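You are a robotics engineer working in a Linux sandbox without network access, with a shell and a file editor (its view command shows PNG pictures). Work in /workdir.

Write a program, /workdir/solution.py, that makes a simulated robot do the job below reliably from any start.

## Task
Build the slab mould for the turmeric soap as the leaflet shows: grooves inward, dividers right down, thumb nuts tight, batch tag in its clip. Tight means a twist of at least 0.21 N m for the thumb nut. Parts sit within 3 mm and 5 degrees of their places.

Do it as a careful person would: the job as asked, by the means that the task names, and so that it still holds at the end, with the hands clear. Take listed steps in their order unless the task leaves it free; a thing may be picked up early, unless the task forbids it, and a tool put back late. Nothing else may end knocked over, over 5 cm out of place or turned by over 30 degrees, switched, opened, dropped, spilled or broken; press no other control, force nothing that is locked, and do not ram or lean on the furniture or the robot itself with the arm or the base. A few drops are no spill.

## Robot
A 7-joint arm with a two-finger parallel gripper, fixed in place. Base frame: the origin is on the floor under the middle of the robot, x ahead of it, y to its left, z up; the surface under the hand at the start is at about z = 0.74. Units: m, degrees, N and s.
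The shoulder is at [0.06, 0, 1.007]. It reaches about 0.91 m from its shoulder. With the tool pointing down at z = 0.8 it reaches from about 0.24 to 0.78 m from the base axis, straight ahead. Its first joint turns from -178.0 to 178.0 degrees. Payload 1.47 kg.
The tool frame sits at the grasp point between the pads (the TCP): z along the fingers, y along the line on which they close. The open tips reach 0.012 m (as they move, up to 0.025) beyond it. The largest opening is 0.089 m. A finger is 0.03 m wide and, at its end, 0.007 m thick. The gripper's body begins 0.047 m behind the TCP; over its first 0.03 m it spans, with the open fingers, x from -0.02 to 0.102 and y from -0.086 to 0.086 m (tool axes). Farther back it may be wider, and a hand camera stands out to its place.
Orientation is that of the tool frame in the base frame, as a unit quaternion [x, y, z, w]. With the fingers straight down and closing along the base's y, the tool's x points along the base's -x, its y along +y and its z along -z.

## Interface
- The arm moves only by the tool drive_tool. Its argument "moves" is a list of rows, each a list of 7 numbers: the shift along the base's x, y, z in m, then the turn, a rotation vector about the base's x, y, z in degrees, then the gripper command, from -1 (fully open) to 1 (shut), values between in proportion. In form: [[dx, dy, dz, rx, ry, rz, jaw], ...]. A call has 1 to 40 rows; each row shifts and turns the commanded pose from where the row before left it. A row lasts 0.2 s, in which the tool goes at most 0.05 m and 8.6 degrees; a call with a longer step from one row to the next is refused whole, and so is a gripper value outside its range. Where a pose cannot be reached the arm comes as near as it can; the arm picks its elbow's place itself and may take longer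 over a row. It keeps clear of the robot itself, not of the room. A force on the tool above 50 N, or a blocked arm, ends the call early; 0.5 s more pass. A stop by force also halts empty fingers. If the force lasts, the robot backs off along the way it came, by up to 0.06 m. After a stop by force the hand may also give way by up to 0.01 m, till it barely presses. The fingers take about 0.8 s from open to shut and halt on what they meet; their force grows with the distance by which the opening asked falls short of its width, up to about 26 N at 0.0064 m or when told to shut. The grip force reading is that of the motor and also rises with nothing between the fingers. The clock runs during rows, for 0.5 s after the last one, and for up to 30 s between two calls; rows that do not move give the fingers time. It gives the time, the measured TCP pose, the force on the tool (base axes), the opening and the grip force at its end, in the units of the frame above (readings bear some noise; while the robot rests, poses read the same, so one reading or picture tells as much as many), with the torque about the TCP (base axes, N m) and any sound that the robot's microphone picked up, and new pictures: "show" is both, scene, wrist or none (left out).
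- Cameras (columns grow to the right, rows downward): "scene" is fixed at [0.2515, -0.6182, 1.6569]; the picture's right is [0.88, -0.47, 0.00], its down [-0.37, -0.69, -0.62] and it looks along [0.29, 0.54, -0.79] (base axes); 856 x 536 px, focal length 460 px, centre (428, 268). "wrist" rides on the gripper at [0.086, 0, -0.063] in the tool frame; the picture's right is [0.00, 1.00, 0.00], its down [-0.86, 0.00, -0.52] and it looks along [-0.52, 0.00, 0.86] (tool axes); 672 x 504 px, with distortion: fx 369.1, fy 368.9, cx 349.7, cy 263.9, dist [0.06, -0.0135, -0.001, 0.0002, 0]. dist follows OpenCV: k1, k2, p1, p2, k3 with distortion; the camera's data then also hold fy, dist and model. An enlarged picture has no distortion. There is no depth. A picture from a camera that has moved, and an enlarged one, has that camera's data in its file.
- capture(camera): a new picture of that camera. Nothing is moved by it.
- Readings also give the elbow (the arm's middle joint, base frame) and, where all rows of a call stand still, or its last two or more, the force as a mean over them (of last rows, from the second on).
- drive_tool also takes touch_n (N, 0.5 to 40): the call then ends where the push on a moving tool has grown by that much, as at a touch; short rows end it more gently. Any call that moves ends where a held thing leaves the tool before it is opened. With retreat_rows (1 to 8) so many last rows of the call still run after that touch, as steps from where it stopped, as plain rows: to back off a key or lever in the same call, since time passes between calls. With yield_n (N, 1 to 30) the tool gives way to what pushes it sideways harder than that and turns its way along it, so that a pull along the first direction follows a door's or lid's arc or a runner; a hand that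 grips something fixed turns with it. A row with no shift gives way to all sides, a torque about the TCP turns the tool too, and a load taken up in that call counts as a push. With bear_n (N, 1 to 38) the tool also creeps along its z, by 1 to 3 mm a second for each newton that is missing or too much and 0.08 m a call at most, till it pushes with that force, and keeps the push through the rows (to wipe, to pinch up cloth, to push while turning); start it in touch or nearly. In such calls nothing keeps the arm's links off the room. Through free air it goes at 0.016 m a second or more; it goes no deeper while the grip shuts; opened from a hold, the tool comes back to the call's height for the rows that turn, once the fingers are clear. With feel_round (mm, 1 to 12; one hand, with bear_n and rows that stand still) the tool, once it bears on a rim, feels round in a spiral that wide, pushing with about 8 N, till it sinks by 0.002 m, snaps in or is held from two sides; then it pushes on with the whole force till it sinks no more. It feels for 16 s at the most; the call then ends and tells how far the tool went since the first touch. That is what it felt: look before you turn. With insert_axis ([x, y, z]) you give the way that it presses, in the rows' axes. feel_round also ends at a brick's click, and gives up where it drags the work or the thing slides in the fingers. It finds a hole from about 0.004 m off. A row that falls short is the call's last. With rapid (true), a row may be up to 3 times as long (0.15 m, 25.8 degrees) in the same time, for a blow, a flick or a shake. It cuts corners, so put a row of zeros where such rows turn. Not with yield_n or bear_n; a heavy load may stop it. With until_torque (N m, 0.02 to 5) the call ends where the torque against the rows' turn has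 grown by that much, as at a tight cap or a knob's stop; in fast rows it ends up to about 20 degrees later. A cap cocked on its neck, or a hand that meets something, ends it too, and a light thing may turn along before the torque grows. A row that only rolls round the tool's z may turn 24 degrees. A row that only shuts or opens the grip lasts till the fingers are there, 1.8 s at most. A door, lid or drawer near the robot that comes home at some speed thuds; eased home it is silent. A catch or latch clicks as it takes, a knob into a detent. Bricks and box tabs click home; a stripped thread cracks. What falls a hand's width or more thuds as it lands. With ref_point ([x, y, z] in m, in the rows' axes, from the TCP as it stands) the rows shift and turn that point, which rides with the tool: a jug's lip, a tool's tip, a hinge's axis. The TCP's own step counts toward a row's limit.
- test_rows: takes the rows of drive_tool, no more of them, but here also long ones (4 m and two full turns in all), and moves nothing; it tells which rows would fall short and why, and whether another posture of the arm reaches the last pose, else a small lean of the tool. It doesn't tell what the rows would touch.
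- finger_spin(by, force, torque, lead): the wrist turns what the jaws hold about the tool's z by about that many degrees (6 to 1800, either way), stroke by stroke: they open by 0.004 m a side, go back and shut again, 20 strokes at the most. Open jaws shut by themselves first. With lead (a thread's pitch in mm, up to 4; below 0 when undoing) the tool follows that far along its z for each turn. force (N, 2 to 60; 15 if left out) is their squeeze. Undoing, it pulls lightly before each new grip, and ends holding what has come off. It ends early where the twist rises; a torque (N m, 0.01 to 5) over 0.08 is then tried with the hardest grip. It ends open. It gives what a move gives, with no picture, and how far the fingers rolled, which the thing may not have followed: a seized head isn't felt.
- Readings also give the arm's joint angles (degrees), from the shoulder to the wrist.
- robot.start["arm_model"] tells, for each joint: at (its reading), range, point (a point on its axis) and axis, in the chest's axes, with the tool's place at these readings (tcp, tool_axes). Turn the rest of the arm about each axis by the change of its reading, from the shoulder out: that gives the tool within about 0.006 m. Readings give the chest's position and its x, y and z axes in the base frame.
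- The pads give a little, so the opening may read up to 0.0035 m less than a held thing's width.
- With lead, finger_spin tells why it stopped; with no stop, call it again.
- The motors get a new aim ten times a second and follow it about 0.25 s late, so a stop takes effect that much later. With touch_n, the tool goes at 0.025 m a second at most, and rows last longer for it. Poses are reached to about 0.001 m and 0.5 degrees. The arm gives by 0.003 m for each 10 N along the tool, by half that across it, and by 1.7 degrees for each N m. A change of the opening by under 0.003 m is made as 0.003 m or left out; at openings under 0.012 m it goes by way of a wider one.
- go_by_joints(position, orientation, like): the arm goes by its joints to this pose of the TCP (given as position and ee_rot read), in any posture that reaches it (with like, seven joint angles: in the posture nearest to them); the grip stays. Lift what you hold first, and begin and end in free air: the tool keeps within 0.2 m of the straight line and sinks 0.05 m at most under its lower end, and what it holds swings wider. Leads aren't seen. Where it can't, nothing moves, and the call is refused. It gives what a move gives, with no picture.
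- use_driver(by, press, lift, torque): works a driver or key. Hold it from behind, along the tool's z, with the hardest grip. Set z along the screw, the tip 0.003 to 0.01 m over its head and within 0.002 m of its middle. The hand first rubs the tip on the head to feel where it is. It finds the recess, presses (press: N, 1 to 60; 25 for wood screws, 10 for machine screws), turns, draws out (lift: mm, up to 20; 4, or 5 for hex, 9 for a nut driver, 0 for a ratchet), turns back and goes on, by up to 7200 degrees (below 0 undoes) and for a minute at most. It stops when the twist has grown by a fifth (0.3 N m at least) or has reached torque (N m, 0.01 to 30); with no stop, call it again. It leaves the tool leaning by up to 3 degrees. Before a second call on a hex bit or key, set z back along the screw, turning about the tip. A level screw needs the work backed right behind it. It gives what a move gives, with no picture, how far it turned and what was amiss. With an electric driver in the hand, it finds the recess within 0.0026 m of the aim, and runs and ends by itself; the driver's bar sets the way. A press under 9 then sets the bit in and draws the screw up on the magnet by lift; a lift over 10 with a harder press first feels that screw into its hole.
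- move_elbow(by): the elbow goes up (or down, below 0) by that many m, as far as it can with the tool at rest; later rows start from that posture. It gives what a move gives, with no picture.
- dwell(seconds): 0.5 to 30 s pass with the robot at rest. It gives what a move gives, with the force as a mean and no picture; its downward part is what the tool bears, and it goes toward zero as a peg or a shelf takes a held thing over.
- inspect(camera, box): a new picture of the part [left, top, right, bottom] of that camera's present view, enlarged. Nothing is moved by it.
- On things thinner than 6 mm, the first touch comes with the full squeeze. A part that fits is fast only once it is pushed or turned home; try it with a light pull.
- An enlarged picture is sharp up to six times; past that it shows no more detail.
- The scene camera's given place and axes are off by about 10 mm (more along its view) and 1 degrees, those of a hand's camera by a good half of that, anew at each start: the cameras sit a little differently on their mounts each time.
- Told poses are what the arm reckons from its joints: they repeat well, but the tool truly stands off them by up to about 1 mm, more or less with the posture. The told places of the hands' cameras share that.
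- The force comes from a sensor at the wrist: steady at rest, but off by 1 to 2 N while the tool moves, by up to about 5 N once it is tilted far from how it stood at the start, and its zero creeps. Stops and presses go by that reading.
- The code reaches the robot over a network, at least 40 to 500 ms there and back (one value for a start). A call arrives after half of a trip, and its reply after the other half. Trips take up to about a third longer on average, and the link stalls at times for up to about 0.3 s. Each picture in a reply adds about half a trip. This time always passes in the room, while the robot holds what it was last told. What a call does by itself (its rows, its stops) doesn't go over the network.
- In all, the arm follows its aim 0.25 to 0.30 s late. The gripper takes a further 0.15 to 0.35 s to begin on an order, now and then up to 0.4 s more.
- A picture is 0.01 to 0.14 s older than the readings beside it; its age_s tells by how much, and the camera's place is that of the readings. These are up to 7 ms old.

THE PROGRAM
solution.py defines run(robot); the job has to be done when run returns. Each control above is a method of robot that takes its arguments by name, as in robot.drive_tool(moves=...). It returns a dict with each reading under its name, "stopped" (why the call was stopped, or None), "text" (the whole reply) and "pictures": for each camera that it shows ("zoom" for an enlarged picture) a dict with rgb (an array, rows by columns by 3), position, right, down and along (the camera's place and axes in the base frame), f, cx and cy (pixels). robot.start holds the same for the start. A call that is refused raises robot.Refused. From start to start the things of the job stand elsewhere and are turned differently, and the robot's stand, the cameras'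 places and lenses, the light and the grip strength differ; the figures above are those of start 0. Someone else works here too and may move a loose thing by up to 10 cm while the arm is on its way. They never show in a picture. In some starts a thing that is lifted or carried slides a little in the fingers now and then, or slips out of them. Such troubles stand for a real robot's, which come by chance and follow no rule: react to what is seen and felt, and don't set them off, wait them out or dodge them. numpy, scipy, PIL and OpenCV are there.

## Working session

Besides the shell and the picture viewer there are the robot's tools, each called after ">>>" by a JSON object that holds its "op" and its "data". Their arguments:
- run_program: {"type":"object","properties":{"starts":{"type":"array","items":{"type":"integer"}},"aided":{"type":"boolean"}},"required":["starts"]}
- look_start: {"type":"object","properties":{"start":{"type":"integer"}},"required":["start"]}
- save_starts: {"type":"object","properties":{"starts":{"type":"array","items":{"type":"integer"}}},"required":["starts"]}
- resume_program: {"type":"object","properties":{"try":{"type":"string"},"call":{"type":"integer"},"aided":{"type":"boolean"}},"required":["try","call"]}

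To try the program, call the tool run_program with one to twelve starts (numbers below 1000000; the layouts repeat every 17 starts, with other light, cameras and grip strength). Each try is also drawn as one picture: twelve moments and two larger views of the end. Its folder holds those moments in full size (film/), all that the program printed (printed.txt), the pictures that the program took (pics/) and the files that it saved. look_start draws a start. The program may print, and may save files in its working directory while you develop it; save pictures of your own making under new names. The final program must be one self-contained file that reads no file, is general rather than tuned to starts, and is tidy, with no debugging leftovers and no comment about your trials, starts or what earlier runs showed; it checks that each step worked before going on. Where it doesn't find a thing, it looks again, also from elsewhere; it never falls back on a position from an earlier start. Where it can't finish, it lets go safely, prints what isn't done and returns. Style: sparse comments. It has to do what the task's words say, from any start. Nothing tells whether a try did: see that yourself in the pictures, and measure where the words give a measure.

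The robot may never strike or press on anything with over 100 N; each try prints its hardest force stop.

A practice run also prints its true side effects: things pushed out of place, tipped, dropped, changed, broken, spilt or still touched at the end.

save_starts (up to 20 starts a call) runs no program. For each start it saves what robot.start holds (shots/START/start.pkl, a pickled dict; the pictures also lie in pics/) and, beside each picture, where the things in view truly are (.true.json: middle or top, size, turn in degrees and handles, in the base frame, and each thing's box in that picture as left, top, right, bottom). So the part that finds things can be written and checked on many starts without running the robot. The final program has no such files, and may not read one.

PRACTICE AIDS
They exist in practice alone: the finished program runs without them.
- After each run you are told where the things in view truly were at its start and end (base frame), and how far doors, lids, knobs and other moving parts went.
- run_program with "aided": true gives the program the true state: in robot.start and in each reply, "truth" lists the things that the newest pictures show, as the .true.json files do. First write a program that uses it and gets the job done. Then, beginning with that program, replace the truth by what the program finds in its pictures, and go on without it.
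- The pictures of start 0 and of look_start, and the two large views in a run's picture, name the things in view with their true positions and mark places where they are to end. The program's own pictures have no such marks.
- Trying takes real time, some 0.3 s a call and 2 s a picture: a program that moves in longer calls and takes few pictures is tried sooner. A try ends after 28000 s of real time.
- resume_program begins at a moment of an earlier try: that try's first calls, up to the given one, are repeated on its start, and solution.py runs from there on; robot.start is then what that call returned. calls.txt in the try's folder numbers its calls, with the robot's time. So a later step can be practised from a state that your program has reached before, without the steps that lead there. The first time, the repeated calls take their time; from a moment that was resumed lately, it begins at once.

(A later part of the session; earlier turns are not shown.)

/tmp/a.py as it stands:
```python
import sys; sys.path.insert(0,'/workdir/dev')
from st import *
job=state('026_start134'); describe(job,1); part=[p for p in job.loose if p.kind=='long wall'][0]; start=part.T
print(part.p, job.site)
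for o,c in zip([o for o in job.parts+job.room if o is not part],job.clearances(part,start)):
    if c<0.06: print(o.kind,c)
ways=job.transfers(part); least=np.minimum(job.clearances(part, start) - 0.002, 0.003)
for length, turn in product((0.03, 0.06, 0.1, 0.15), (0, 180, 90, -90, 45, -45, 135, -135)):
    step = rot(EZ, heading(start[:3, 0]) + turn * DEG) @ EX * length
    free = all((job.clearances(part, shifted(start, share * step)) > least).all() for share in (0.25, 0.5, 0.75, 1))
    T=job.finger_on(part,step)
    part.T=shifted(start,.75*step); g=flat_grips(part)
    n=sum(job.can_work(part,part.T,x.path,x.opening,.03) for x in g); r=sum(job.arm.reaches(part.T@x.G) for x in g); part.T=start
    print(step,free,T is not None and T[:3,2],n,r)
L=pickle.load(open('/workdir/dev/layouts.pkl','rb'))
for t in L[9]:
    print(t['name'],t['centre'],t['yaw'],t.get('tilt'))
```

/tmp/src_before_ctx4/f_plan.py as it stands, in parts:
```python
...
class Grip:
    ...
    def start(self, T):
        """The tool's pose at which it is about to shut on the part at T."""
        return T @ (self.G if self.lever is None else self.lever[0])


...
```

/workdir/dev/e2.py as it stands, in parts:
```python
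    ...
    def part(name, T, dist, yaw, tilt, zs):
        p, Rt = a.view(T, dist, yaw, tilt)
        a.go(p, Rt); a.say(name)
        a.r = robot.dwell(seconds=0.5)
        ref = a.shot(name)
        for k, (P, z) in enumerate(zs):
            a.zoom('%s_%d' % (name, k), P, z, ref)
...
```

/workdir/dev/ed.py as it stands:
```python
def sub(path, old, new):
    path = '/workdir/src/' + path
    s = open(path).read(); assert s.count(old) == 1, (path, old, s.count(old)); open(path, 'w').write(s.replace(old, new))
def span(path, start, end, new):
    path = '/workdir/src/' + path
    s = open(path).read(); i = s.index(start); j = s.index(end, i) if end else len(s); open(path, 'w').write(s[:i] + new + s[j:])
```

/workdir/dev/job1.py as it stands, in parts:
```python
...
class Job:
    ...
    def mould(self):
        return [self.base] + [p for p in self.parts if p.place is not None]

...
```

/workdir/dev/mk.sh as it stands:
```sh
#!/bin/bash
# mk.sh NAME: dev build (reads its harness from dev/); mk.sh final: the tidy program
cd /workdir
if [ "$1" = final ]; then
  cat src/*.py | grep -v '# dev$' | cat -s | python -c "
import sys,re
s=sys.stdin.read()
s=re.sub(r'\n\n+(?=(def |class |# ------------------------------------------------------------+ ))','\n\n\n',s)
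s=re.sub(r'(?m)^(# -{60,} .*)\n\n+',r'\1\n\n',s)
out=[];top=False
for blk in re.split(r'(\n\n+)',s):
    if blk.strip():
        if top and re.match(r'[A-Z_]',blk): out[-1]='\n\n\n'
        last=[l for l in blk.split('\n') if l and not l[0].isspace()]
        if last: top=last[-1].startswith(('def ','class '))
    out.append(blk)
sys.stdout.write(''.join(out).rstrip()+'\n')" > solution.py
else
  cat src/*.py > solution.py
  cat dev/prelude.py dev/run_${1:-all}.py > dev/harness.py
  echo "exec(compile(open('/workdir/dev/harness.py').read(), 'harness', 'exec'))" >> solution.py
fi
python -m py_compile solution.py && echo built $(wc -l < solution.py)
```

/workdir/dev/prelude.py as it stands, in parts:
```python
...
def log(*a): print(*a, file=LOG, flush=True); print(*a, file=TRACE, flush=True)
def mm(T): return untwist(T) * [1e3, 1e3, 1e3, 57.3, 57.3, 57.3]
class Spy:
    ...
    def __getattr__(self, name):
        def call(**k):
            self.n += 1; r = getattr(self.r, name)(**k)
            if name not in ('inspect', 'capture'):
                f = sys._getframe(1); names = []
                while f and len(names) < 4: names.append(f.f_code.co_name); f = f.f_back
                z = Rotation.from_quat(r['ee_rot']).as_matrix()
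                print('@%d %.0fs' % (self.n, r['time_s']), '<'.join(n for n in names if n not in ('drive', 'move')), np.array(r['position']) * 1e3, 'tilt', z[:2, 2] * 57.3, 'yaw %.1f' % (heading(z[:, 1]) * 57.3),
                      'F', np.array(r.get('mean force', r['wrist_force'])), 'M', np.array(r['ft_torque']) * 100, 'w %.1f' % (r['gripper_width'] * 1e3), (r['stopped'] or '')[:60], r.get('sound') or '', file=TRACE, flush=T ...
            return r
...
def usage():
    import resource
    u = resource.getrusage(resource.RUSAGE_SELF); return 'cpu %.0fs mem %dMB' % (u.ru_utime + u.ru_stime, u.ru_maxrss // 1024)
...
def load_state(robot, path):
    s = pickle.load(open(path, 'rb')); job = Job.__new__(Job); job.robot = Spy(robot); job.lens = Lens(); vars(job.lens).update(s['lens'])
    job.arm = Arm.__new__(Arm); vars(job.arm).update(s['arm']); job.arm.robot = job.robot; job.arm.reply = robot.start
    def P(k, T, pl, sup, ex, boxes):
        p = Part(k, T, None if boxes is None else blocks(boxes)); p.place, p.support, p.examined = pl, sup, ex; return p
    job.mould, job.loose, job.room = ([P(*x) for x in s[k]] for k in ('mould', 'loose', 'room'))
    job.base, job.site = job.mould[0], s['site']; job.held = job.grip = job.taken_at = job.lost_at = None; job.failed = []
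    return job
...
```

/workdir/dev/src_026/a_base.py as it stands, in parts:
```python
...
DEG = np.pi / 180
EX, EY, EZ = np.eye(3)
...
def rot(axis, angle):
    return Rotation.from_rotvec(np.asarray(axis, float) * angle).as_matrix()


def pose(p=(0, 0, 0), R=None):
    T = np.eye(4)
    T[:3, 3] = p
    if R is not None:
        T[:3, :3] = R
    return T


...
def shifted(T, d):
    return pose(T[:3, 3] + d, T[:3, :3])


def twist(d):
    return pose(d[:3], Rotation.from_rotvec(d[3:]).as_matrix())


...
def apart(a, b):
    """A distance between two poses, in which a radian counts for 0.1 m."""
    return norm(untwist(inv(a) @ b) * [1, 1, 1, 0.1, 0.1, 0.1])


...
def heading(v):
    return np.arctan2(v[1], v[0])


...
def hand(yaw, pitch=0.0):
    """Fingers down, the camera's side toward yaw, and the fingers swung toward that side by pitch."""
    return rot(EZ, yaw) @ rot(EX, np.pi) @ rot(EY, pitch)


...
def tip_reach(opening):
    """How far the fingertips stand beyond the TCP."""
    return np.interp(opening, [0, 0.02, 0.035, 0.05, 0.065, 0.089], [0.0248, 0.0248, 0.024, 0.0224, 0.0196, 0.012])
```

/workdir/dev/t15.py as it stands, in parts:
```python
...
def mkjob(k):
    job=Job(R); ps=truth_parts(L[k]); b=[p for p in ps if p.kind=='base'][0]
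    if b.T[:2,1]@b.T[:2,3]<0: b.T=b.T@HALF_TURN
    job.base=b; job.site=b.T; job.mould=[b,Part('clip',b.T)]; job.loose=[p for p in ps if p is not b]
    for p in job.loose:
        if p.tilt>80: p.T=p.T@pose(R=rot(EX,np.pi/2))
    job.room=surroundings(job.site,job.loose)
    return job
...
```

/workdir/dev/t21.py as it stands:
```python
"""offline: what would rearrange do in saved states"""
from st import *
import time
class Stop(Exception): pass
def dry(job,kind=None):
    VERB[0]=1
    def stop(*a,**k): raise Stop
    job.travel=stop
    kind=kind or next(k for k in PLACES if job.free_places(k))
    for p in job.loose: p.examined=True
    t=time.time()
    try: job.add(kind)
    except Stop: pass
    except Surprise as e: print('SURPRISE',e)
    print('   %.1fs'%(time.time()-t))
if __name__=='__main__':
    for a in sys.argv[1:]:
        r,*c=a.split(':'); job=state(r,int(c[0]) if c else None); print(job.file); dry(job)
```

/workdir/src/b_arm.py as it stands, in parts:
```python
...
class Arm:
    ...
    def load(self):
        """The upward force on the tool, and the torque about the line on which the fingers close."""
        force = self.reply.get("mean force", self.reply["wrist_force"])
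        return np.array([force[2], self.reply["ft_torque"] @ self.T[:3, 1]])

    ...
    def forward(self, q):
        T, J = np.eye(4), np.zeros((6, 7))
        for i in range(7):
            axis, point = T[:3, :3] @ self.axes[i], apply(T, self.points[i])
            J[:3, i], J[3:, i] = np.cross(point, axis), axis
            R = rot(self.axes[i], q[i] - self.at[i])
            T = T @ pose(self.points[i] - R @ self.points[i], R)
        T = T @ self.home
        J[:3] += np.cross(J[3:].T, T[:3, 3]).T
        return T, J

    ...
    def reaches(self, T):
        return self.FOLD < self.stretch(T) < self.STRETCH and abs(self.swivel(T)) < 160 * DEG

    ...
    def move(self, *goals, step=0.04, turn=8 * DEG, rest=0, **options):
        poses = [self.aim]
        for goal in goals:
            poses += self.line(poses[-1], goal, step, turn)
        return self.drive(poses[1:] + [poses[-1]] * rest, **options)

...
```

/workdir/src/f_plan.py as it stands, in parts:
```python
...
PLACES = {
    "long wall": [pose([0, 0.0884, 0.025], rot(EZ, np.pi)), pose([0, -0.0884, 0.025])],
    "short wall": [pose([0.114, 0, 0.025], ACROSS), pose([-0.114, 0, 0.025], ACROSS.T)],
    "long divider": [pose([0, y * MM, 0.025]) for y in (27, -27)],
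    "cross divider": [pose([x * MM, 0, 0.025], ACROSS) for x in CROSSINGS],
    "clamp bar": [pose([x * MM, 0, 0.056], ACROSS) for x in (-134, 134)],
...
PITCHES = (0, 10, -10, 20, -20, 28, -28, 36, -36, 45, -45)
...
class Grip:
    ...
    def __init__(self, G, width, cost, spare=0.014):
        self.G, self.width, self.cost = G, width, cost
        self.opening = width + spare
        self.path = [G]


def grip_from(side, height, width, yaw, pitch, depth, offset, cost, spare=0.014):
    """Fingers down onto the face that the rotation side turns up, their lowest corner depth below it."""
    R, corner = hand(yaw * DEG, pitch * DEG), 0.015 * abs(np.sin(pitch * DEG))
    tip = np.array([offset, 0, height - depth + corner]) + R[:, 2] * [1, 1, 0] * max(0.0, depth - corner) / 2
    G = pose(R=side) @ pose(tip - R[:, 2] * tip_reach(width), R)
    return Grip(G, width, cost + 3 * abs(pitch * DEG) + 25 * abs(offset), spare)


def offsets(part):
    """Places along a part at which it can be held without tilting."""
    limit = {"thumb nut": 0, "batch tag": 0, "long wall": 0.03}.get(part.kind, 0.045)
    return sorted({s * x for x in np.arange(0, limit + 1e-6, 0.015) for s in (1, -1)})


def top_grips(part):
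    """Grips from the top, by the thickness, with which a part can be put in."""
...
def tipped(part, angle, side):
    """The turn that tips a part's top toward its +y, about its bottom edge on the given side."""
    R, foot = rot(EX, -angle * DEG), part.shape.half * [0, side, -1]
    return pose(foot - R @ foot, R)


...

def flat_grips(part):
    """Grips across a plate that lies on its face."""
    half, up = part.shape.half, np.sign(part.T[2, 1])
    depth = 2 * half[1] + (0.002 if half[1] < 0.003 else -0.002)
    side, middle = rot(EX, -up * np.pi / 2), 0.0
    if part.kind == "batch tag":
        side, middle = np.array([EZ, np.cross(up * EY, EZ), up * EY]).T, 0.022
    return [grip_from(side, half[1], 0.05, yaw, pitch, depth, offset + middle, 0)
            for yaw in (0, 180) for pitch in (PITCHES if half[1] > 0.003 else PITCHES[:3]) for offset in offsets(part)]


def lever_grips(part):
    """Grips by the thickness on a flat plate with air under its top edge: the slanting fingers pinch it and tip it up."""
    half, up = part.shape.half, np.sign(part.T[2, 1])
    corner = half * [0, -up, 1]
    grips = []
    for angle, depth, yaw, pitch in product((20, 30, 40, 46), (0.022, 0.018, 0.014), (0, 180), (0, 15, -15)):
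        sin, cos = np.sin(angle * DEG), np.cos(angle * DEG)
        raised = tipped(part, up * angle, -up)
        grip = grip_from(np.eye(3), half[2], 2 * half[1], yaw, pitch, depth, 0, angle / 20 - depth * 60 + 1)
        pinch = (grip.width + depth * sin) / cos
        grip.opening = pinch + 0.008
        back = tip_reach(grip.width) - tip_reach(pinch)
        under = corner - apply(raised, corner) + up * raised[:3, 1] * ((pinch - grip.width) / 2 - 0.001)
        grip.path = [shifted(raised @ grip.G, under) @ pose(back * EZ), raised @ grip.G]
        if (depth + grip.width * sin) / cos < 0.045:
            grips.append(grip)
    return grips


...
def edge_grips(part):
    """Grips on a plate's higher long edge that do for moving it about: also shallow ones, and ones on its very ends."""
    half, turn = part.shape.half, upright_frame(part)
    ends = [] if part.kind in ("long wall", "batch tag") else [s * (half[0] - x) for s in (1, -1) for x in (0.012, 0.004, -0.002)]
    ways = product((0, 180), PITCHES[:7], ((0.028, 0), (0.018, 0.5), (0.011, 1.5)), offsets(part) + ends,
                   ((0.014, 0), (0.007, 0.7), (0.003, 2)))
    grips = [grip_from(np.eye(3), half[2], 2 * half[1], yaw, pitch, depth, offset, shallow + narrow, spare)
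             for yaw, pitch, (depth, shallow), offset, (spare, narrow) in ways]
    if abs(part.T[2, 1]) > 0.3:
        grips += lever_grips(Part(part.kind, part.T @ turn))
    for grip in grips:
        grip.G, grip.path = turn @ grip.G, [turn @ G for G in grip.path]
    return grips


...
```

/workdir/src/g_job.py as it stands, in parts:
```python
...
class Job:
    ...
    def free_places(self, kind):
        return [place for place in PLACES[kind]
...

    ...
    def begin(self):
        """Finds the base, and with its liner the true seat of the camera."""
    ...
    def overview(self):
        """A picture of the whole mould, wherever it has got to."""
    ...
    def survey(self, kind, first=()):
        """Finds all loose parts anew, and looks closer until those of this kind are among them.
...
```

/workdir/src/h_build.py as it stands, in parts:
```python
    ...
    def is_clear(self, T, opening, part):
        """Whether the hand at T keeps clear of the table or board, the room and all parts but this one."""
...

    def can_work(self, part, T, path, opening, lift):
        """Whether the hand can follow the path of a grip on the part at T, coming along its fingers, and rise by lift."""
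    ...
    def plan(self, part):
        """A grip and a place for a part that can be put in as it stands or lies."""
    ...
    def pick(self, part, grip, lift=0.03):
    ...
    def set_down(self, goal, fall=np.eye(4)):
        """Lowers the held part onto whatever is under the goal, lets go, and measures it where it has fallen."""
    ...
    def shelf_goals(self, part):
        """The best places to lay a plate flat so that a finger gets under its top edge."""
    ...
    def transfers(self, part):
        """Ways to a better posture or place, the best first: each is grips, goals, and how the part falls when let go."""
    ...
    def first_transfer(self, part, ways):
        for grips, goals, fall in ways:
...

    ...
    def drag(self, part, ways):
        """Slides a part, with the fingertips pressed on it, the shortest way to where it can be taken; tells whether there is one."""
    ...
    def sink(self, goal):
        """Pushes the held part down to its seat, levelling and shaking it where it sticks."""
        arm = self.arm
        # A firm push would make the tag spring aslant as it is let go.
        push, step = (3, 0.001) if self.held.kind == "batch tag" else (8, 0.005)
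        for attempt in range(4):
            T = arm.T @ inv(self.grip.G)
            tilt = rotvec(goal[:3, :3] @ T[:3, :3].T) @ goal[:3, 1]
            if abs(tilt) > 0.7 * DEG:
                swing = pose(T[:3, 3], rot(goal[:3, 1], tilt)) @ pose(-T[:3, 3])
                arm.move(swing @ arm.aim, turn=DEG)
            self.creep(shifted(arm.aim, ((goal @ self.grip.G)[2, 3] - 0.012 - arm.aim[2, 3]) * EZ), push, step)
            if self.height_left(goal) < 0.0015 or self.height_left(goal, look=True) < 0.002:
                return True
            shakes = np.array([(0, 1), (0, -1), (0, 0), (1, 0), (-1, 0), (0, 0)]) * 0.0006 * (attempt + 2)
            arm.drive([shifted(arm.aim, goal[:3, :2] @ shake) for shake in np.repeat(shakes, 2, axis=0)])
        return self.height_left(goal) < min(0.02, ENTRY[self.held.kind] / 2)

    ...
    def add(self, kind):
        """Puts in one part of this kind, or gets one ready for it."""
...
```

```bash
cd /workdir && python - <<'EOF'
import sys; sys.path.insert(0,'dev')
from ed import *
span('f_plan.py','def flat_grips(part):','def lever_grips(','''def flat_grips(part):
    """Grips across a plate that lies on its face; on the thick long wall the hand may also lean across it, to reach farther."""
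    half, up = part.shape.half, np.sign(part.T[2, 1])
    depth = 2 * half[1] + (0.002 if half[1] < 0.003 else -0.002)
    side, middle = rot(EX, -up * np.pi / 2), 0.0
    if part.kind == "batch tag":
        side, middle = np.array([EZ, np.cross(up * EY, EZ), up * EY]).T, 0.022
    rolls = (0, 8, -8, 14, -14) if part.kind == "long wall" else (0,)
    grips = []
    for yaw, pitch, offset, roll in product((0, 180), PITCHES if half[1] > 0.003 else PITCHES[:3], offsets(part), rolls):
        grip = grip_from(side, half[1], 0.05, yaw, pitch, depth + 0.002 * bool(roll), offset + middle, abs(roll) / 4)
        grips.append(grip.turned(about(side @ [0, -0.025 * np.sign(roll), -half[1]], rot(EX, roll * DEG))))
    return grips


''')
sub('f_plan.py','''        self.path = [G]

''','''        self.path = [G]

    def turned(self, turn):
        self.G, self.path = turn @ self.G, [turn @ G for G in self.path]
        return self

''')
sub('f_plan.py','''    for grip in grips:
        grip.G, grip.path = turn @ grip.G, [turn @ G for G in grip.path]
    return grips
''','''    return [grip.turned(turn) for grip in grips]
''')
sub('f_plan.py','''    R, foot = rot(EX, -angle * DEG), part.shape.half * [0, side, -1]
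    return pose(foot - R @ foot, R)
''','''    return about(part.shape.half * [0, side, -1], rot(EX, -angle * DEG))
''')
sub('a_base.py','''def twist(d):''','''def about(p, R):
    return pose(p - R @ p, R)


def twist(d):''')
sub('b_arm.py','''            R = rot(self.axes[i], q[i] - self.at[i])
            T = T @ pose(self.points[i] - R @ self.points[i], R)
''','''            T = T @ about(self.points[i], rot(self.axes[i], q[i] - self.at[i]))
''')
sub('h_build.py','''                swing = pose(T[:3, 3], rot(goal[:3, 1], tilt)) @ pose(-T[:3, 3])
                arm.move(swing @ arm.aim, turn=DEG)
''','''                arm.move(about(T[:3, 3], rot(goal[:3, 1], tilt)) @ arm.aim, turn=DEG)
''')
EOF
cd dev; python /tmp/a.py | head -36 | awk '$0 ~ /True/' ; python t21.py 026_start134; cd ..; grep -E "^# (short|rearr)" runs/018_start111/log.txt runs/005_start9/log.txt | cut -c1-200;  cat > /tmp/b.py <<'EOF'
import sys; sys.path.insert(0,'/workdir/dev')
from t15 import *
job=mkjob(9)
for p in [p for p in job.loose if p.kind=='long wall']:
    pl=job.free_places('long wall')[0]; job.loose.remove(p); p.T=job.base.T@pl; p.place=pl; job.mould.append(p)
for p in [p for p in job.loose if p.kind=='short wall']:
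    g=top_grips(p); ok=[x for x in g if job.can_work(p,p.T,x.path,x.opening,.03)]
    print(p.p,len(ok),sum(job.arm.reaches(p.T@x.G) for x in g),sorted(set(round(np.degrees(np.arcsin(x.G[0,2]))) for x in ok)), job.plan(p) is not None)
    for pl in job.free_places('short wall'): print('   ',sum(job.can_work(p,job.base.T@pl,[x.G],.02,.08) for x in ok))
EOF
python /tmp/b.py
```

```text
[ 0.03 -0.    0.  ] True False 0 0
[-0.03  0.    0.  ] True [ 0.4   0.58 -0.71] 1 4
[0.   0.03 0.  ] True False 0 0
[-0.   -0.03  0.  ] True [ 0.4   0.58 -0.71] 5 14
[0.02 0.02 0.  ] True False 0 0
[ 0.02 -0.02  0.  ] True [ 0.4   0.58 -0.71] 0 2
[-0.02  0.02  0.  ] True [ 0.4   0.58 -0.71] 0 0
[-0.02 -0.02  0.  ] True [ 0.4   0.58 -0.71] 4 16
[ 0.06 -0.    0.  ] True False 0 0
[-0.06  0.    0.  ] True [ 0.4   0.58 -0.71] 4 12
[0.   0.06 0.  ] True False 0 0
[0.04 0.04 0.  ] True False 0 0
[-0.04  0.04  0.  ] True [ 0.4   0.58 -0.71] 0 0
[ 0.1 -0.   0. ] True False 0 0
[-0.1  0.   0. ] True [ 0.4   0.58 -0.71] 15 34
[ 0.15 -0.    0.  ] True False 0 0
[-0.15  0.    0.  ] True [ 0.4   0.58 -0.71] 35 62
/workdir/runs/026_start134/s403.pkl
# rearrange long wall [(array([-533.41,  -11.54,  -13.02]), array([  -0.12, -100.  ,    0.39]))]
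   shelves 20
   drag [-30.     0.46   0.  ] [ 40.3   58.1  -70.71]
   1.1s
runs/018_start111/log.txt:# short wall [443.   71.5  12.1] [ -0.2   0.9 100. ] cost 1.42 G [-18.2   0.   17.4] z [ 34.2  -0.  -94. ] 234s
runs/018_start111/log.txt:# short wall [397.1  71.9  12.3] [ -0.1   0.3 100. ] cost 0.90 G [-16.4  -0.   16. ] z [ 17.4   0.  -98.5] 283s
runs/018_start111/log.txt:# rearrange thumb nut [(array([ 353.9, -156. ,  -12.7]), array([ 4.4, 99.9, -0.1]))]
[ 0.66 -0.45  0.77] 265 360 [10, 20, 28, 36, 45] True
    174
    34
[ 0.66 -0.49  0.77] 109 276 [20, 28, 36, 45] True
    92
    0grep: runs/005_start9/log.txt: No such file or directory
```

```bash
cd /workdir && for s in 122 125 127 129 134 135; do echo "== $s"; grep -E "^STATE|^# |^SURPRISE" runs/026_start$s/log.txt | cut -c1-44 | sed -E 's/STATE (s[0-9]+).*/\1/; s/ \[.*//' | tr '\n' ';' | cut -c1-700; echo; done
cat > dev/run_resume.py <<'EOF'
def run(robot):
    import glob
    here = np.array(robot.start['position'])
    fs = [(norm(pickle.load(open(f, 'rb'))['arm']['aim'][:3, 3] - here) + 1e-9 * abs(int(f.split('/s')[-1][:-4]) * 1.9 - robot.start['time_s']), f) for f in glob.glob('/workdir/runs/*/s[0-9]*.pkl')]
    want = open('/workdir/dev/want.txt').read().split()
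    d, f = min((d, f) for d, f in fs if any(w in f for w in want)); log('state', f, d)
    job = load_state(robot, f)
    global LIMIT; LIMIT = robot.start['time_s'] + 700
    kind = next(k for k in PLACES if job.free_places(k)); n = len(job.free_places(kind))
    try:
        for _ in range(8):
            try:
                job.add(kind)
            except Surprise as surprise:
                log('SURPRISE', surprise); job.survey(kind)
            if all(p.T[2, 2] > 0.98 for p in job.loose if p.kind == kind) and len(job.free_places(kind)) < n: break
        job.overview(); log('DONE %.0fs' % job.arm.reply['time_s'], job.free_places(kind).__len__(), usage())
    except Exception:
        log(traceback.format_exc().strip())
EOF
dev/mk.sh resume
```

```text
== 122
s63;# long wall;s92;# long wall;# forced drop long wall 6;SURPRISE the part slipped out;s137;# rearrange long wall;s171;# long wall;s198;# short wall;# forced drop short wall 5;SURPRISE the part slipped out;s244;# short wall;SURPRISE the fingers missed the short wall;s286;# short wall;SURPRISE the fingers missed the short wall;s328;# short wall;s354;# rearrange short wall;SURPRISE there is no way to take the short w;s387;# rearrange short wall;SURPRISE there is no way to take the short w;s423;# rearrange short wall;SURPRISE there is no way to take the short w;s457;# rearrange short wall;SURPRISE there is no way to take the short w;

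== 125
s69;# long wall;s98;# long wall;# forced drop long wall 6;SURPRISE the part slipped out;s146;# rearrange long wall;# rearrange long wall;SURPRISE there is no way to take the long wa;s193;# rearrange long wall;s227;# long wall;s255;# short wall;# forced drop short wall 6;SURPRISE the part slipped out;s316;# rearrange short wall;# short wall;s351;# rearrange short wall;# rearrange short wall;SURPRISE there is no way to take the short w;s388;# rearrange short wall;# rearrange short wall;SURPRISE there is no way to take the short w;s435;# rearrange short wall;# rearrange short wall;SURPRISE there is no way to take the short w;s482;# rearrange short wall;# rearrange short wall;SURPRISE there is n

== 127
s63;# long wall;s91;# long wall;# forced drop long wall 2;SURPRISE the part slipped out;s138;# rearrange long wall;s172;# long wall;s199;# short wall;# forced drop short wall 2;SURPRISE the part slipped out;s245;# short wall;s271;# short wall;s301;# long divider;# forced drop long divider 2;SURPRISE the part slipped out;s347;# long divider;s374;# long divider;s400;# cross divider;s440;# cross divider;# forced drop cross divider 3;SURPRISE the part slipped out;s496;# cross divider;s534;# cross divider;s566;# rearrange cross divider;SURPRISE the fingers met something;s608;# rearrange cross divider;SURPRISE the fingers missed the cross divide;s661;# rearrange cross divider;SURPRISE the fingers 

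== 129
s70;# long wall;s98;# long wall;# forced drop long wall 4;SURPRISE the part slipped out;s146;# long wall;s175;# short wall;# forced drop short wall 4;SURPRISE the part slipped out;s226;# short wall;s255;# rearrange short wall;SURPRISE there is no way to take the short w;s293;# rearrange short wall;SURPRISE there is no way to take the short w;s332;# rearrange short wall;SURPRISE there is no way to take the short w;s371;# rearrange short wall;SURPRISE there is no way to take the short w;s410;# rearrange short wall;SURPRISE there is no way to take the short w;s449;# rearrange short wall;SURPRISE there is no way to take the short w;

== 134
s67;# long wall;# forced drop long wall 3;SURPRISE the part slipped out;s119;# long wall;s166;# rearrange long wall;SURPRISE there is no way to take the long wa;s203;# rearrange long wall;SURPRISE there is no way to take the long wa;s253;# rearrange long wall;SURPRISE there is no way to take the long wa;s303;# rearrange long wall;SURPRISE there is no way to take the long wa;s353;# rearrange long wall;SURPRISE there is no way to take the long wa;s403;# rearrange long wall;SURPRISE there is no way to take the long wa;

== 135
s63;# long wall;s102;# rearrange long wall;s129;# long wall;s158;# short wall;# forced drop short wall 4;SURPRISE the part slipped out;s205;# short wall;s231;# rearrange short wall;SURPRISE there is no way to take the short w;s267;# rearrange short wall;SURPRISE there is no way to take the short w;s305;# rearrange short wall;SURPRISE there is no way to take the short w;s343;# rearrange short wall;SURPRISE there is no way to take the short w;s381;# rearrange short wall;SURPRISE there is no way to take the short w;s419;# rearrange short wall;SURPRISE there is no way to take the short w;

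built 1937
```

```bash
cd /workdir && echo "026_start134/s166" > dev/want.txt
```

```text
(no output)
```

>>> {"op": "resume_program", "data": {"try": "026_start134", "call": 166, "aided": true}}

```text
start 134: the program ran to its end; ended at 420 s after 78 calls; force stops 1, the hardest at 78 N; side effects: none; picture: runs/029_start134/film.png
truly, at the start (base frame, m): mould base middle [0.523, 0.161, 0.786], turned -93.0 degrees; short mould wall middle [0.599, -0.239, 0.773], turned -2.0 degrees; long divider middle [0.542, 0.519, 0.773], turned 0.0 degrees; clamp bar middle [0.542, 0.437, 0.754], turned -90.0 degrees; long mould wall middle [0.542, 0.613, 0.773], turned 180.0 degrees; long mould wall middle [0.542, 0.563, 0.773], turned 180.0 degrees; long divider middle [0.542, 0.481, 0.773], turned 0.0 degrees; clamp bar middle [0.542, 0.389, 0.754], turned -90.0 degrees; short mould wall middle [0.598, -0.285, 0.773], turned -2.0 degrees; cross divider middle [0.605, -0.072, 0.773], turned -2.0 degrees; cross divider middle [0.604, -0.113, 0.773], turned -2.0 degrees; cross divider middle [0.602, -0.154, 0.773], turned -2.0 degrees; batch tag middle [0.433, -0.279, 0.789], turned -2.0 degrees; cross divider middle [0.601, -0.195, 0.773], turned -2.0 degrees; thumb nut middle [0.471, -0.067, 0.756], turned -92.0 degrees; thumb nut middle [0.365, -0.086, 0.748], turned -14.0 degrees
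truly, at the end (base frame, m): mould base middle [0.523, 0.161, 0.786], turned -93.0 degrees; short mould wall middle [0.599, -0.239, 0.773], turned -2.0 degrees; clamp bar middle [0.542, 0.437, 0.754], turned -90.0 degrees; long mould wall middle [0.611, 0.156, 0.785], turned 87.0 degrees; long mould wall middle [0.435, 0.167, 0.785], turned -93.0 degrees; clamp bar middle [0.542, 0.389, 0.754], turned -90.0 degrees; short mould wall middle [0.598, -0.285, 0.773], turned -2.0 degrees; cross divider middle [0.605, -0.072, 0.773], turned -2.0 degrees; cross divider middle [0.604, -0.113, 0.773], turned -2.0 degrees; cross divider middle [0.602, -0.154, 0.773], turned -2.0 degrees; batch tag middle [0.433, -0.279, 0.789], turned -2.0 degrees; cross divider middle [0.601, -0.195, 0.773], turned -2.0 degrees; thumb nut middle [0.471, -0.067, 0.756], turned -92.0 degrees; thumb nut middle [0.365, -0.086, 0.748], turned -14.0 degrees; thumb nut middle [0.482, -0.186, 0.756], turned -5.0 degrees; thumb nut middle [0.41, -0.234, 0.756], turned -126.0 degrees
```

```bash
cd /workdir && grep -v -E "^ +\[|peer<|register|lower" runs/029_start134/trace.txt | cut -c1-215 | head -64
```

```text
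state /workdir/runs/026_start134/s166.pkl 0.21775488355144296
# rearrange long wall [(array([-533. ,  -11.5,  -13.4]), array([  -0.4, -100. ,    0.1]))]
   shelves 20
   drag [ -0.5 -30.    0. ] [ 40.3  58.1 -70.7]
@1 295s travel<drag [491.1 778.3 977. ] tilt [42.3 35.1] yaw -64.6 F [-1.9 -2.7 -1.4] M [-14.  -3. -20.] w 6.3 stopped in row 15: the force on the tool passed its limit at 
      stop: stopped in row 15: the force on the tool passed its limit at 78 N (the readings are from a
   travel short [ 93.5 -89.6 -25.1  -2.5  32.3  48.9] [61.8, 68.3, 1.7, 37.4, -86.6, 22.2, 133.4]
@2 297s travel<drag [ 486.3  766.  1076.7] tilt [42.3 35.2] yaw -64.4 F [ 0.5  3.  -1. ] M [ -3. -10. -28.] w 5.2  
@3 300s unwind<travel<drag [ 487.7  765.  1078.2] tilt [41.7 35.8] yaw 8.2 F [ 1.  -0.8  0.7] M [19. 10. 11.] w 5.2  
@4 305s travel<drag [537.7 686.5 895.2] tilt [23.  33.3] yaw -35.0 F [ 0.2  1.4 -1. ] M [-5. -5. -7.] w 5.2  
@5 307s elbow_up<travel<drag<rearrange [537.1 687.1 892.3] tilt [23.1 33.2] yaw -34.8 F [ 0.1  1.3 -0.9] M [-6. -4. -6.] w 5.2  
   locate 0.37 106 [-0.6  0.  -6.  -0.  -0.6  0. ]
SURPRISE the long wall has moved
@7 311s travel<peer [452.3 165.8 955.5] tilt [25.2 -1.6] yaw -93.2 F [ 0.5  0.7 -0.1] M [-16.  10.  -8.] w 5.2  
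   mould 0.93 497 [ 0.2 -0.2 -0.2  0.   0.   0. ]
@12 317s travel<peer [ 421.2  166.1 1041.6] tilt [29.6 -1.6] yaw -93.2 F [0.7 1.3 0. ] M [-17.  11. -11.] w 5.2  
@15 320s travel<peer [ 426.2  385.5 1024.6] tilt [31.7 12.7] yaw -92.8 F [ 0.7  2.1 -0.3] M [-21.  -1. -14.] w 5.2  
@19 325s travel<peer [347.3 511.3 993.3] tilt [28.1 -1.7] yaw -93.2 F [ 0.8  1.6 -0. ] M [-18.  14. -11.] w 5.2  
@22 328s travel<peer [ 431.   598.  1020.1] tilt [32. -4.] yaw -93.3 F [1.4 1.9 0.3] M [-24.  12. -17.] w 5.2  
@25 331s travel<peer [ 528.8  515.9 1033.1] tilt [28.4  1. ] yaw -93.2 F [1.1 1.4 0. ] M [-21.  16. -11.] w 5.2  
@28 337s travel<peer [ 400.8  -50.3 1024.2] tilt [ 30.1 -15.8] yaw -93.5 F [1.  1.3 0.5] M [-17.  18. -16.] w 5.2  
@32 341s travel<peer [ 308.7 -167.7  992.6] tilt [27.9 -1.5] yaw -93.1 F [ 0.5  1.1 -0.3] M [-17.  10.  -9.] w 5.2  
   refused
@37 346s travel<peer [ 388.3 -289.2 1022.2] tilt [31.1  4.9] yaw -93.4 F [ 1.   1.4 -0.3] M [-21.   4. -12.] w 5.2  
@42 351s travel<peer [ 487.7 -193.4 1032.5] tilt [27.9 -4.2] yaw -93.2 F [1.1 1.6 0.3] M [-15.  14.  -9.] w 5.2  
survey sw94 sw92 cd91 cb91 cd91 cd91 tn91 cd91 tn90 cb90 tn90 ld89 ld89 tn88 bt86 lw92 10 seat [ 4.9  2.  -6.4 -0.4 -0.7 -0.7] cpu 9s mem 182MB
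# long wall [-452.3   -7.    11.8] [  0.2  -0.6 100. ] cost 1.84 G [19.8 -0.  17.9] z [-46.9   0.  -88.3] 354s
@46 368s travel<pick [510.6 611.6 892.7] tilt [26.6  0.1] yaw -90.3 F [ 0.7  1.9 -0.1] M [-16.  11.  -8.] w 32.6  
@47 369s elbow_up<travel<pick<add [510.5 611.4 893.1] tilt [26.7  0.3] yaw -90.1 F [0.8 1.3 0. ] M [-18.  11.  -9.] w 32.6  
   refused
   locate 0.93 223 [-0.2  0.1 -0.4 -0.   0.   0. ]
@50 370s pick<add [502.8 611.4 893.3] tilt [26.6  0.2] yaw -90.2 F [0.9 1.4 0. ] M [-18.  12.  -9.] w 32.6  
@51 374s creep<pick [503.1 611.7 824.6] tilt [26.6  0.2] yaw -90.2 F [0.7 1.3 0.1] M [-15.  10.  -7.] w 31.8  
@52 376s creep<pick [521.1 611.7 789.2] tilt [26.6  0.2] yaw -90.2 F [ 0.8  1.6 -0.1] M [-20.  10. -10.] w 31.8  
@53 378s grip<pick<add [521.2 611.6 789.4] tilt [26.6  0.2] yaw -90.2 F [0.7 1.4 0.1] M [-19.  11.  -9.] w 18.1  
   gripped 18.1 short 0.0
   in hand [89.2] 0.89 [-0.   0.  -0.3 -0.  -0.1  0.1]
@55 380s creep<pick [521.8 612.3 819.2] tilt [26.5  0.2] yaw -90.2 F [ 0.7  1.2 -1.8] M [-16.  15.  -8.] w 18.1  
@56 384s travel<hover [612.4 175.2 907.4] tilt [ -1.6 -26.8] yaw 176.8 F [ 0.3 -0.2 -1. ] M [12.  4. -1.] w 18.1  
@57 385s elbow_up<travel<hover<put_in [612.1 175.1 907.8] tilt [ -1.8 -26.8] yaw 176.5 F [ 0.2 -0.3 -1.2] M [11.  3.  0.] w 18.1  
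@58 390s elbow_up<travel<hover<put_in [611.2 176.  907.6] tilt [ -1.5 -26.9] yaw 176.8 F [ 0.  -0.3 -1. ] M [13.  1.  0.] w 18.1  
@59 391s creep<hover [611.7 175.4 892.2] tilt [ -1.5 -26.9] yaw 176.8 F [ 0.1 -0.1 -1. ] M [9. 3. 1.] w 18.1  
@60 392s rest<hover<put_in [611.7 175.6 892.4] tilt [ -1.4 -26.8] yaw 176.8 F [ 0.1 -0.1 -1. ] M [14.  3.  0.] w 18.1  
   in hand [88.7 82.5 78.7 75.2 43.2] 0.89 [ 0.   0.1 -0.  -0.  -0.1 -0.1]
   mould 0.95 262 [-0.1  0.2  0.8 -0.   0.  -0. ]
   load -0.0 0.01
   in hand [86.5 82.  81.8 49.8 45.1] 0.87 [ 0.2 -0.3 -0.   0.  -0.1  0. ]
   left 67.1
@66 402s creep<sink [612.5 176.4 802.5] tilt [ -1.7 -27. ] yaw 176.9 F [-0.4 -0.1  0.8] M [ 4.  3. -2.] w 18.1 stopped in row 16: the force on the tool changed by as much  
      stop: stopped in row 16: the force on the tool changed by as much as was asked; the commanded po
   left -0.3
@67 404s shift<release [612.5 176.4 802.5] tilt [ -1.7 -27. ] yaw 176.9 F [-0.5 -0.   0.9] M [ 6.  4. -3.] w 18.1  
@68 405s grip<release<put_in [611.7 175.4 802.4] tilt [ -1.7 -27. ] yaw 176.9 F [ 0.1 -0.1  0.8] M [11.  2.  0.] w 26.3  
@69 407s withdraw<release [613.4 201.6 850.7] tilt [ -1.7 -27. ] yaw 176.9 F [ 0.1 -0.2  0.6] M [6. 1. 0.] w 26.3  
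@70 411s travel<peer [452.6 164.6 955.7] tilt [25.3 -1.4] yaw -93.4 F [0.7 1.4 0. ] M [-17.  12.  -7.] w 5.2  
   mould 0.93 975 [ 0.  -0.5 -1.3 -0.   0.   0. ]
@73 414s travel<peer [625.8 169.4 954.5] tilt [-4.3 -3.8] yaw -48.4 F [-0.2 -0.3  0.1] M [4. 2. 0.] w 5.2  
   check 0.96 788 [-0.2  0.5 -0.   0.2  0.   0. ]
@76 418s travel<peer [452.3 164.  954.8] tilt [25.2 -1.5] yaw -93.2 F [ 0.3  1.2 -0.2] M [-19.   7.  -9.] w 5.2  
   mould 0.94 972 [-0.1  0.5  0.3  0.   0.   0. ]
DONE 420s 0 cpu 10s mem 182MB
```

```bash
cd /workdir && grep -n -B6 "STATE s166" runs/026_start134/trace.txt | cut -c1-130; sed -n 160,168p runs/026_start134/calls.txt; grep -c refused runs/026_start134/log.txt; grep -E "^# |DROPPED" runs/026_start134/log.txt | head -4 | cut -c1-150; grep -h -c refused runs/018*/log.txt | tr '\n' ' '; grep -h refused runs/018*/log.txt runs/026*/log.txt | cut -c1-150 | sed -E 's/[0-9.]+/N/g' | sort | uniq -c
```

```text
196-@164 278s travel<my_travel [449.8 180.  956. ] tilt [-4.2 -3.9] yaw -48.5 F [-0.3 -0.5  0.1] M [ 6. -3.  1.] w 5.2  
197-@165 279s rest<peer<confirm [449.8 179.9 955.9] tilt [-4.2 -3.9] yaw -48.5 F [-0.2 -0.4 -0. ] M [10. -1.  0.] w 5.2  
198-   [38 confirm 279s]
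199-   register 0.99 116 [ 0.2  0.4 -0.   0.   0.   0. ]
200-   register 0.98 97 [ 0.4  0.2  0.4 -0.1  0.1  0. ]
201-   check 0.95 662 [-0.6 -0.6 -0.9 -0.  -0.   0. ]
202:STATE s166 call 166
160 283.4 s drive_tool
161 283.4 s inspect
162 285.2 s drive_tool
163 286.2 s drive_tool
164 286.2 s inspect
165 288.9 s drive_tool
166 290.1 s go_by_joints
167 291.0 s drive_tool
168 291.1 s inspect
18
# long wall [-452.5   -5.8   11.6] [  0.3   0.  100. ] cost 1.84 G [19.8 -0.  17.9] z [-46.9   0.  -88.3] 94s
# forced drop long wall 3
   DROPPED [513.6 570.6 907.5]
# long wall [-402.7   -3.1   11.6] [  0.2  -0.4 100. ] cost 0.90 G [16.4 -0.  16. ] z [-17.4   0.  -98.5] 229s
0 0 0 1 0 0 1 0 0 2 0 0      39    refused it found no way there; nothing moved
```

```bash
cd /workdir && python - <<'EOF'
p='/workdir/dev/prelude.py'; s=open(p).read()
s=s.replace("self.n += 1; r = getattr(self.r, name)(**k)","r = getattr(self.r, name)(**k); self.n += 1")
s=s.replace("job.arm.reply = robot.start\n","job.arm.reply = robot.start\n    if apart(job.arm.aim, job.arm.T) > 0.004: job.arm.aim = job.arm.T\n")
open(p,'w').write(s)
EOF
cat > dev/run_drag.py <<'EOF'
def run(robot):
    job = Job(Spy(robot))
    try:
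        job.survey('long wall', job.begin()); job.add('long wall')
        finger_on = job.finger_on
        for want, pitches in ((0.06, (45,)), (0.03, (0, 15)), (0.03, (30,))):
            part = [p for p in job.loose if p.kind == 'long wall'][0]
            def f(part, step):
                if abs(norm(step) - want) > 0.001 or (step @ part.p > 0) != (pitches[0] == 0): return None
                top = 0.009
                for pitch in pitches + (45,):
                    R = hand(heading(part.p - job.arm.shoulder), pitch * DEG)
                    T = pose(part.p + top * EZ + R @ [0.015 * np.sign(pitch), 0, -tip_reach(0)], R)
                    if all(job.arm.reaches(P) and job.is_clear(P, 0.005, part) for P in (T, shifted(T, step))): return T
            job.finger_on = f
            try: log('# drag', job.drag(part, job.transfers(part)), [p.p * 1e3 for p in job.loose + [part] if p.kind == 'long wall'])
            except Surprise as e: log('SURPRISE', e); job.survey('long wall')
        # a rolled flat grip
        part = [p for p in job.loose if p.kind == 'long wall'][0]
        grips = [g for g in flat_grips(part) if abs((part.T @ g.G)[2, 1]) > 0.17]
        tr = job.first_transfer(part, [(grips, job.shelf_goals(part), np.eye(4))]); log('# rolled', tr and mm(tr[0].G))
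        job.pick(part, tr[0]); job.set_down(*tr[1:]); job.add('long wall'); log('DONE', len(job.free_places('long wall')))
    except Exception:
        log(traceback.format_exc().strip())
EOF
dev/mk.sh drag
```

```text
built 1937
```

>>> {"op": "run_program", "data": {"starts": [11,4], "aided": true}}

```text
start 11: the program ran to its end; ended at 302 s after 162 calls; force stops 0; side effects: none; picture: runs/030_start11/film.png
truly, at the start (base frame, m): mould base middle [0.583, 0.11, 0.786], turned -88.0 degrees; short mould wall middle [0.661, -0.284, 0.773], turned -1.0 degrees; long divider middle [0.592, 0.459, 0.773], turned 0.0 degrees; clamp bar middle [0.592, 0.377, 0.754], turned -90.0 degrees; long mould wall middle [0.616, 0.617, 0.749], turned 1.0 degrees; long mould wall middle [0.592, 0.503, 0.773], turned -180.0 degrees; long divider middle [0.592, 0.421, 0.773], turned 0.0 degrees; clamp bar middle [0.593, 0.329, 0.754], turned -90.0 degrees; short mould wall middle [0.66, -0.33, 0.773], turned -1.0 degrees; cross divider middle [0.665, -0.117, 0.773], turned -1.0 degrees; cross divider middle [0.664, -0.158, 0.773], turned -1.0 degrees; cross divider middle [0.663, -0.199, 0.773], turned -1.0 degrees; batch tag middle [0.495, -0.325, 0.789], turned -1.0 degrees; cross divider middle [0.662, -0.24, 0.773], turned -1.0 degrees; thumb nut middle [0.53, -0.113, 0.756], turned -91.0 degrees; thumb nut middle [0.416, -0.132, 0.748], turned -158.0 degrees
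truly, at the end (base frame, m): mould base middle [0.583, 0.11, 0.786], turned -88.0 degrees; short mould wall middle [0.661, -0.284, 0.773], turned -1.0 degrees; long divider middle [0.592, 0.459, 0.773], turned 0.0 degrees; clamp bar middle [0.592, 0.377, 0.754], turned -90.0 degrees; long mould wall middle [0.578, 0.619, 0.749], turned 2.0 degrees; long mould wall middle [0.672, 0.113, 0.785], turned 92.0 degrees; long divider middle [0.592, 0.421, 0.773], turned 0.0 degrees; clamp bar middle [0.593, 0.329, 0.754], turned -90.0 degrees; short mould wall middle [0.66, -0.33, 0.773], turned -1.0 degrees; cross divider middle [0.665, -0.117, 0.773], turned -1.0 degrees; cross divider middle [0.664, -0.158, 0.773], turned -1.0 degrees; cross divider middle [0.663, -0.199, 0.773], turned -1.0 degrees; batch tag middle [0.495, -0.325, 0.789], turned -1.0 degrees; cross divider middle [0.662, -0.24, 0.773], turned -1.0 degrees; thumb nut middle [0.53, -0.113, 0.756], turned -91.0 degrees; thumb nut middle [0.416, -0.132, 0.748], turned -158.0 degrees

start 4: the program ran to its end; ended at 334 s after 165 calls; force stops 0; side effects: none; picture: runs/030_start4/film.png
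truly, at the start (base frame, m): mould base middle [0.578, -0.003, 0.786], turned -93.0 degrees; short mould wall middle [0.648, -0.394, 0.773], turned -2.0 degrees; long divider middle [0.564, 0.369, 0.773], turned 0.0 degrees; clamp bar middle [0.564, 0.287, 0.754], turned -90.0 degrees; long mould wall middle [0.564, 0.463, 0.773], turned -180.0 degrees; long mould wall middle [0.606, 0.525, 0.749], turned 178.0 degrees; long divider middle [0.564, 0.331, 0.773], turned 0.0 degrees; clamp bar middle [0.564, 0.239, 0.754], turned -90.0 degrees; short mould wall middle [0.646, -0.44, 0.773], turned -2.0 degrees; cross divider middle [0.655, -0.228, 0.773], turned -2.0 degrees; cross divider middle [0.653, -0.269, 0.773], turned -2.0 degrees; cross divider middle [0.651, -0.31, 0.773], turned -2.0 degrees; batch tag middle [0.481, -0.433, 0.789], turned -2.0 degrees; cross divider middle [0.65, -0.351, 0.773], turned -2.0 degrees; thumb nut middle [0.539, -0.231, 0.756], turned -27.0 degrees; thumb nut middle [0.473, -0.272, 0.756], turned -92.0 degrees
truly, at the end (base frame, m): mould base middle [0.578, -0.003, 0.786], turned -93.0 degrees; short mould wall middle [0.648, -0.394, 0.773], turned -2.0 degrees; long divider middle [0.564, 0.369, 0.773], turned 0.0 degrees; clamp bar middle [0.564, 0.287, 0.754], turned -90.0 degrees; long mould wall middle [0.666, -0.007, 0.785], turned 87.0 degrees; long mould wall middle [0.573, 0.531, 0.749], turned 179.0 degrees; long divider middle [0.564, 0.331, 0.773], turned 0.0 degrees; clamp bar middle [0.564, 0.239, 0.754], turned -90.0 degrees; short mould wall middle [0.646, -0.44, 0.773], turned -2.0 degrees; cross divider middle [0.655, -0.228, 0.773], turned -2.0 degrees; cross divider middle [0.653, -0.269, 0.773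], turned -2.0 degrees; cross divider middle [0.651, -0.31, 0.773], turned -2.0 degrees; batch tag middle [0.481, -0.433, 0.789], turned -2.0 degrees; cross divider middle [0.65, -0.351, 0.773], turned -2.0 degrees; thumb nut middle [0.539, -0.231, 0.756], turned -27.0 degrees; thumb nut middle [0.473, -0.272, 0.756], turned -92.0 degrees
```

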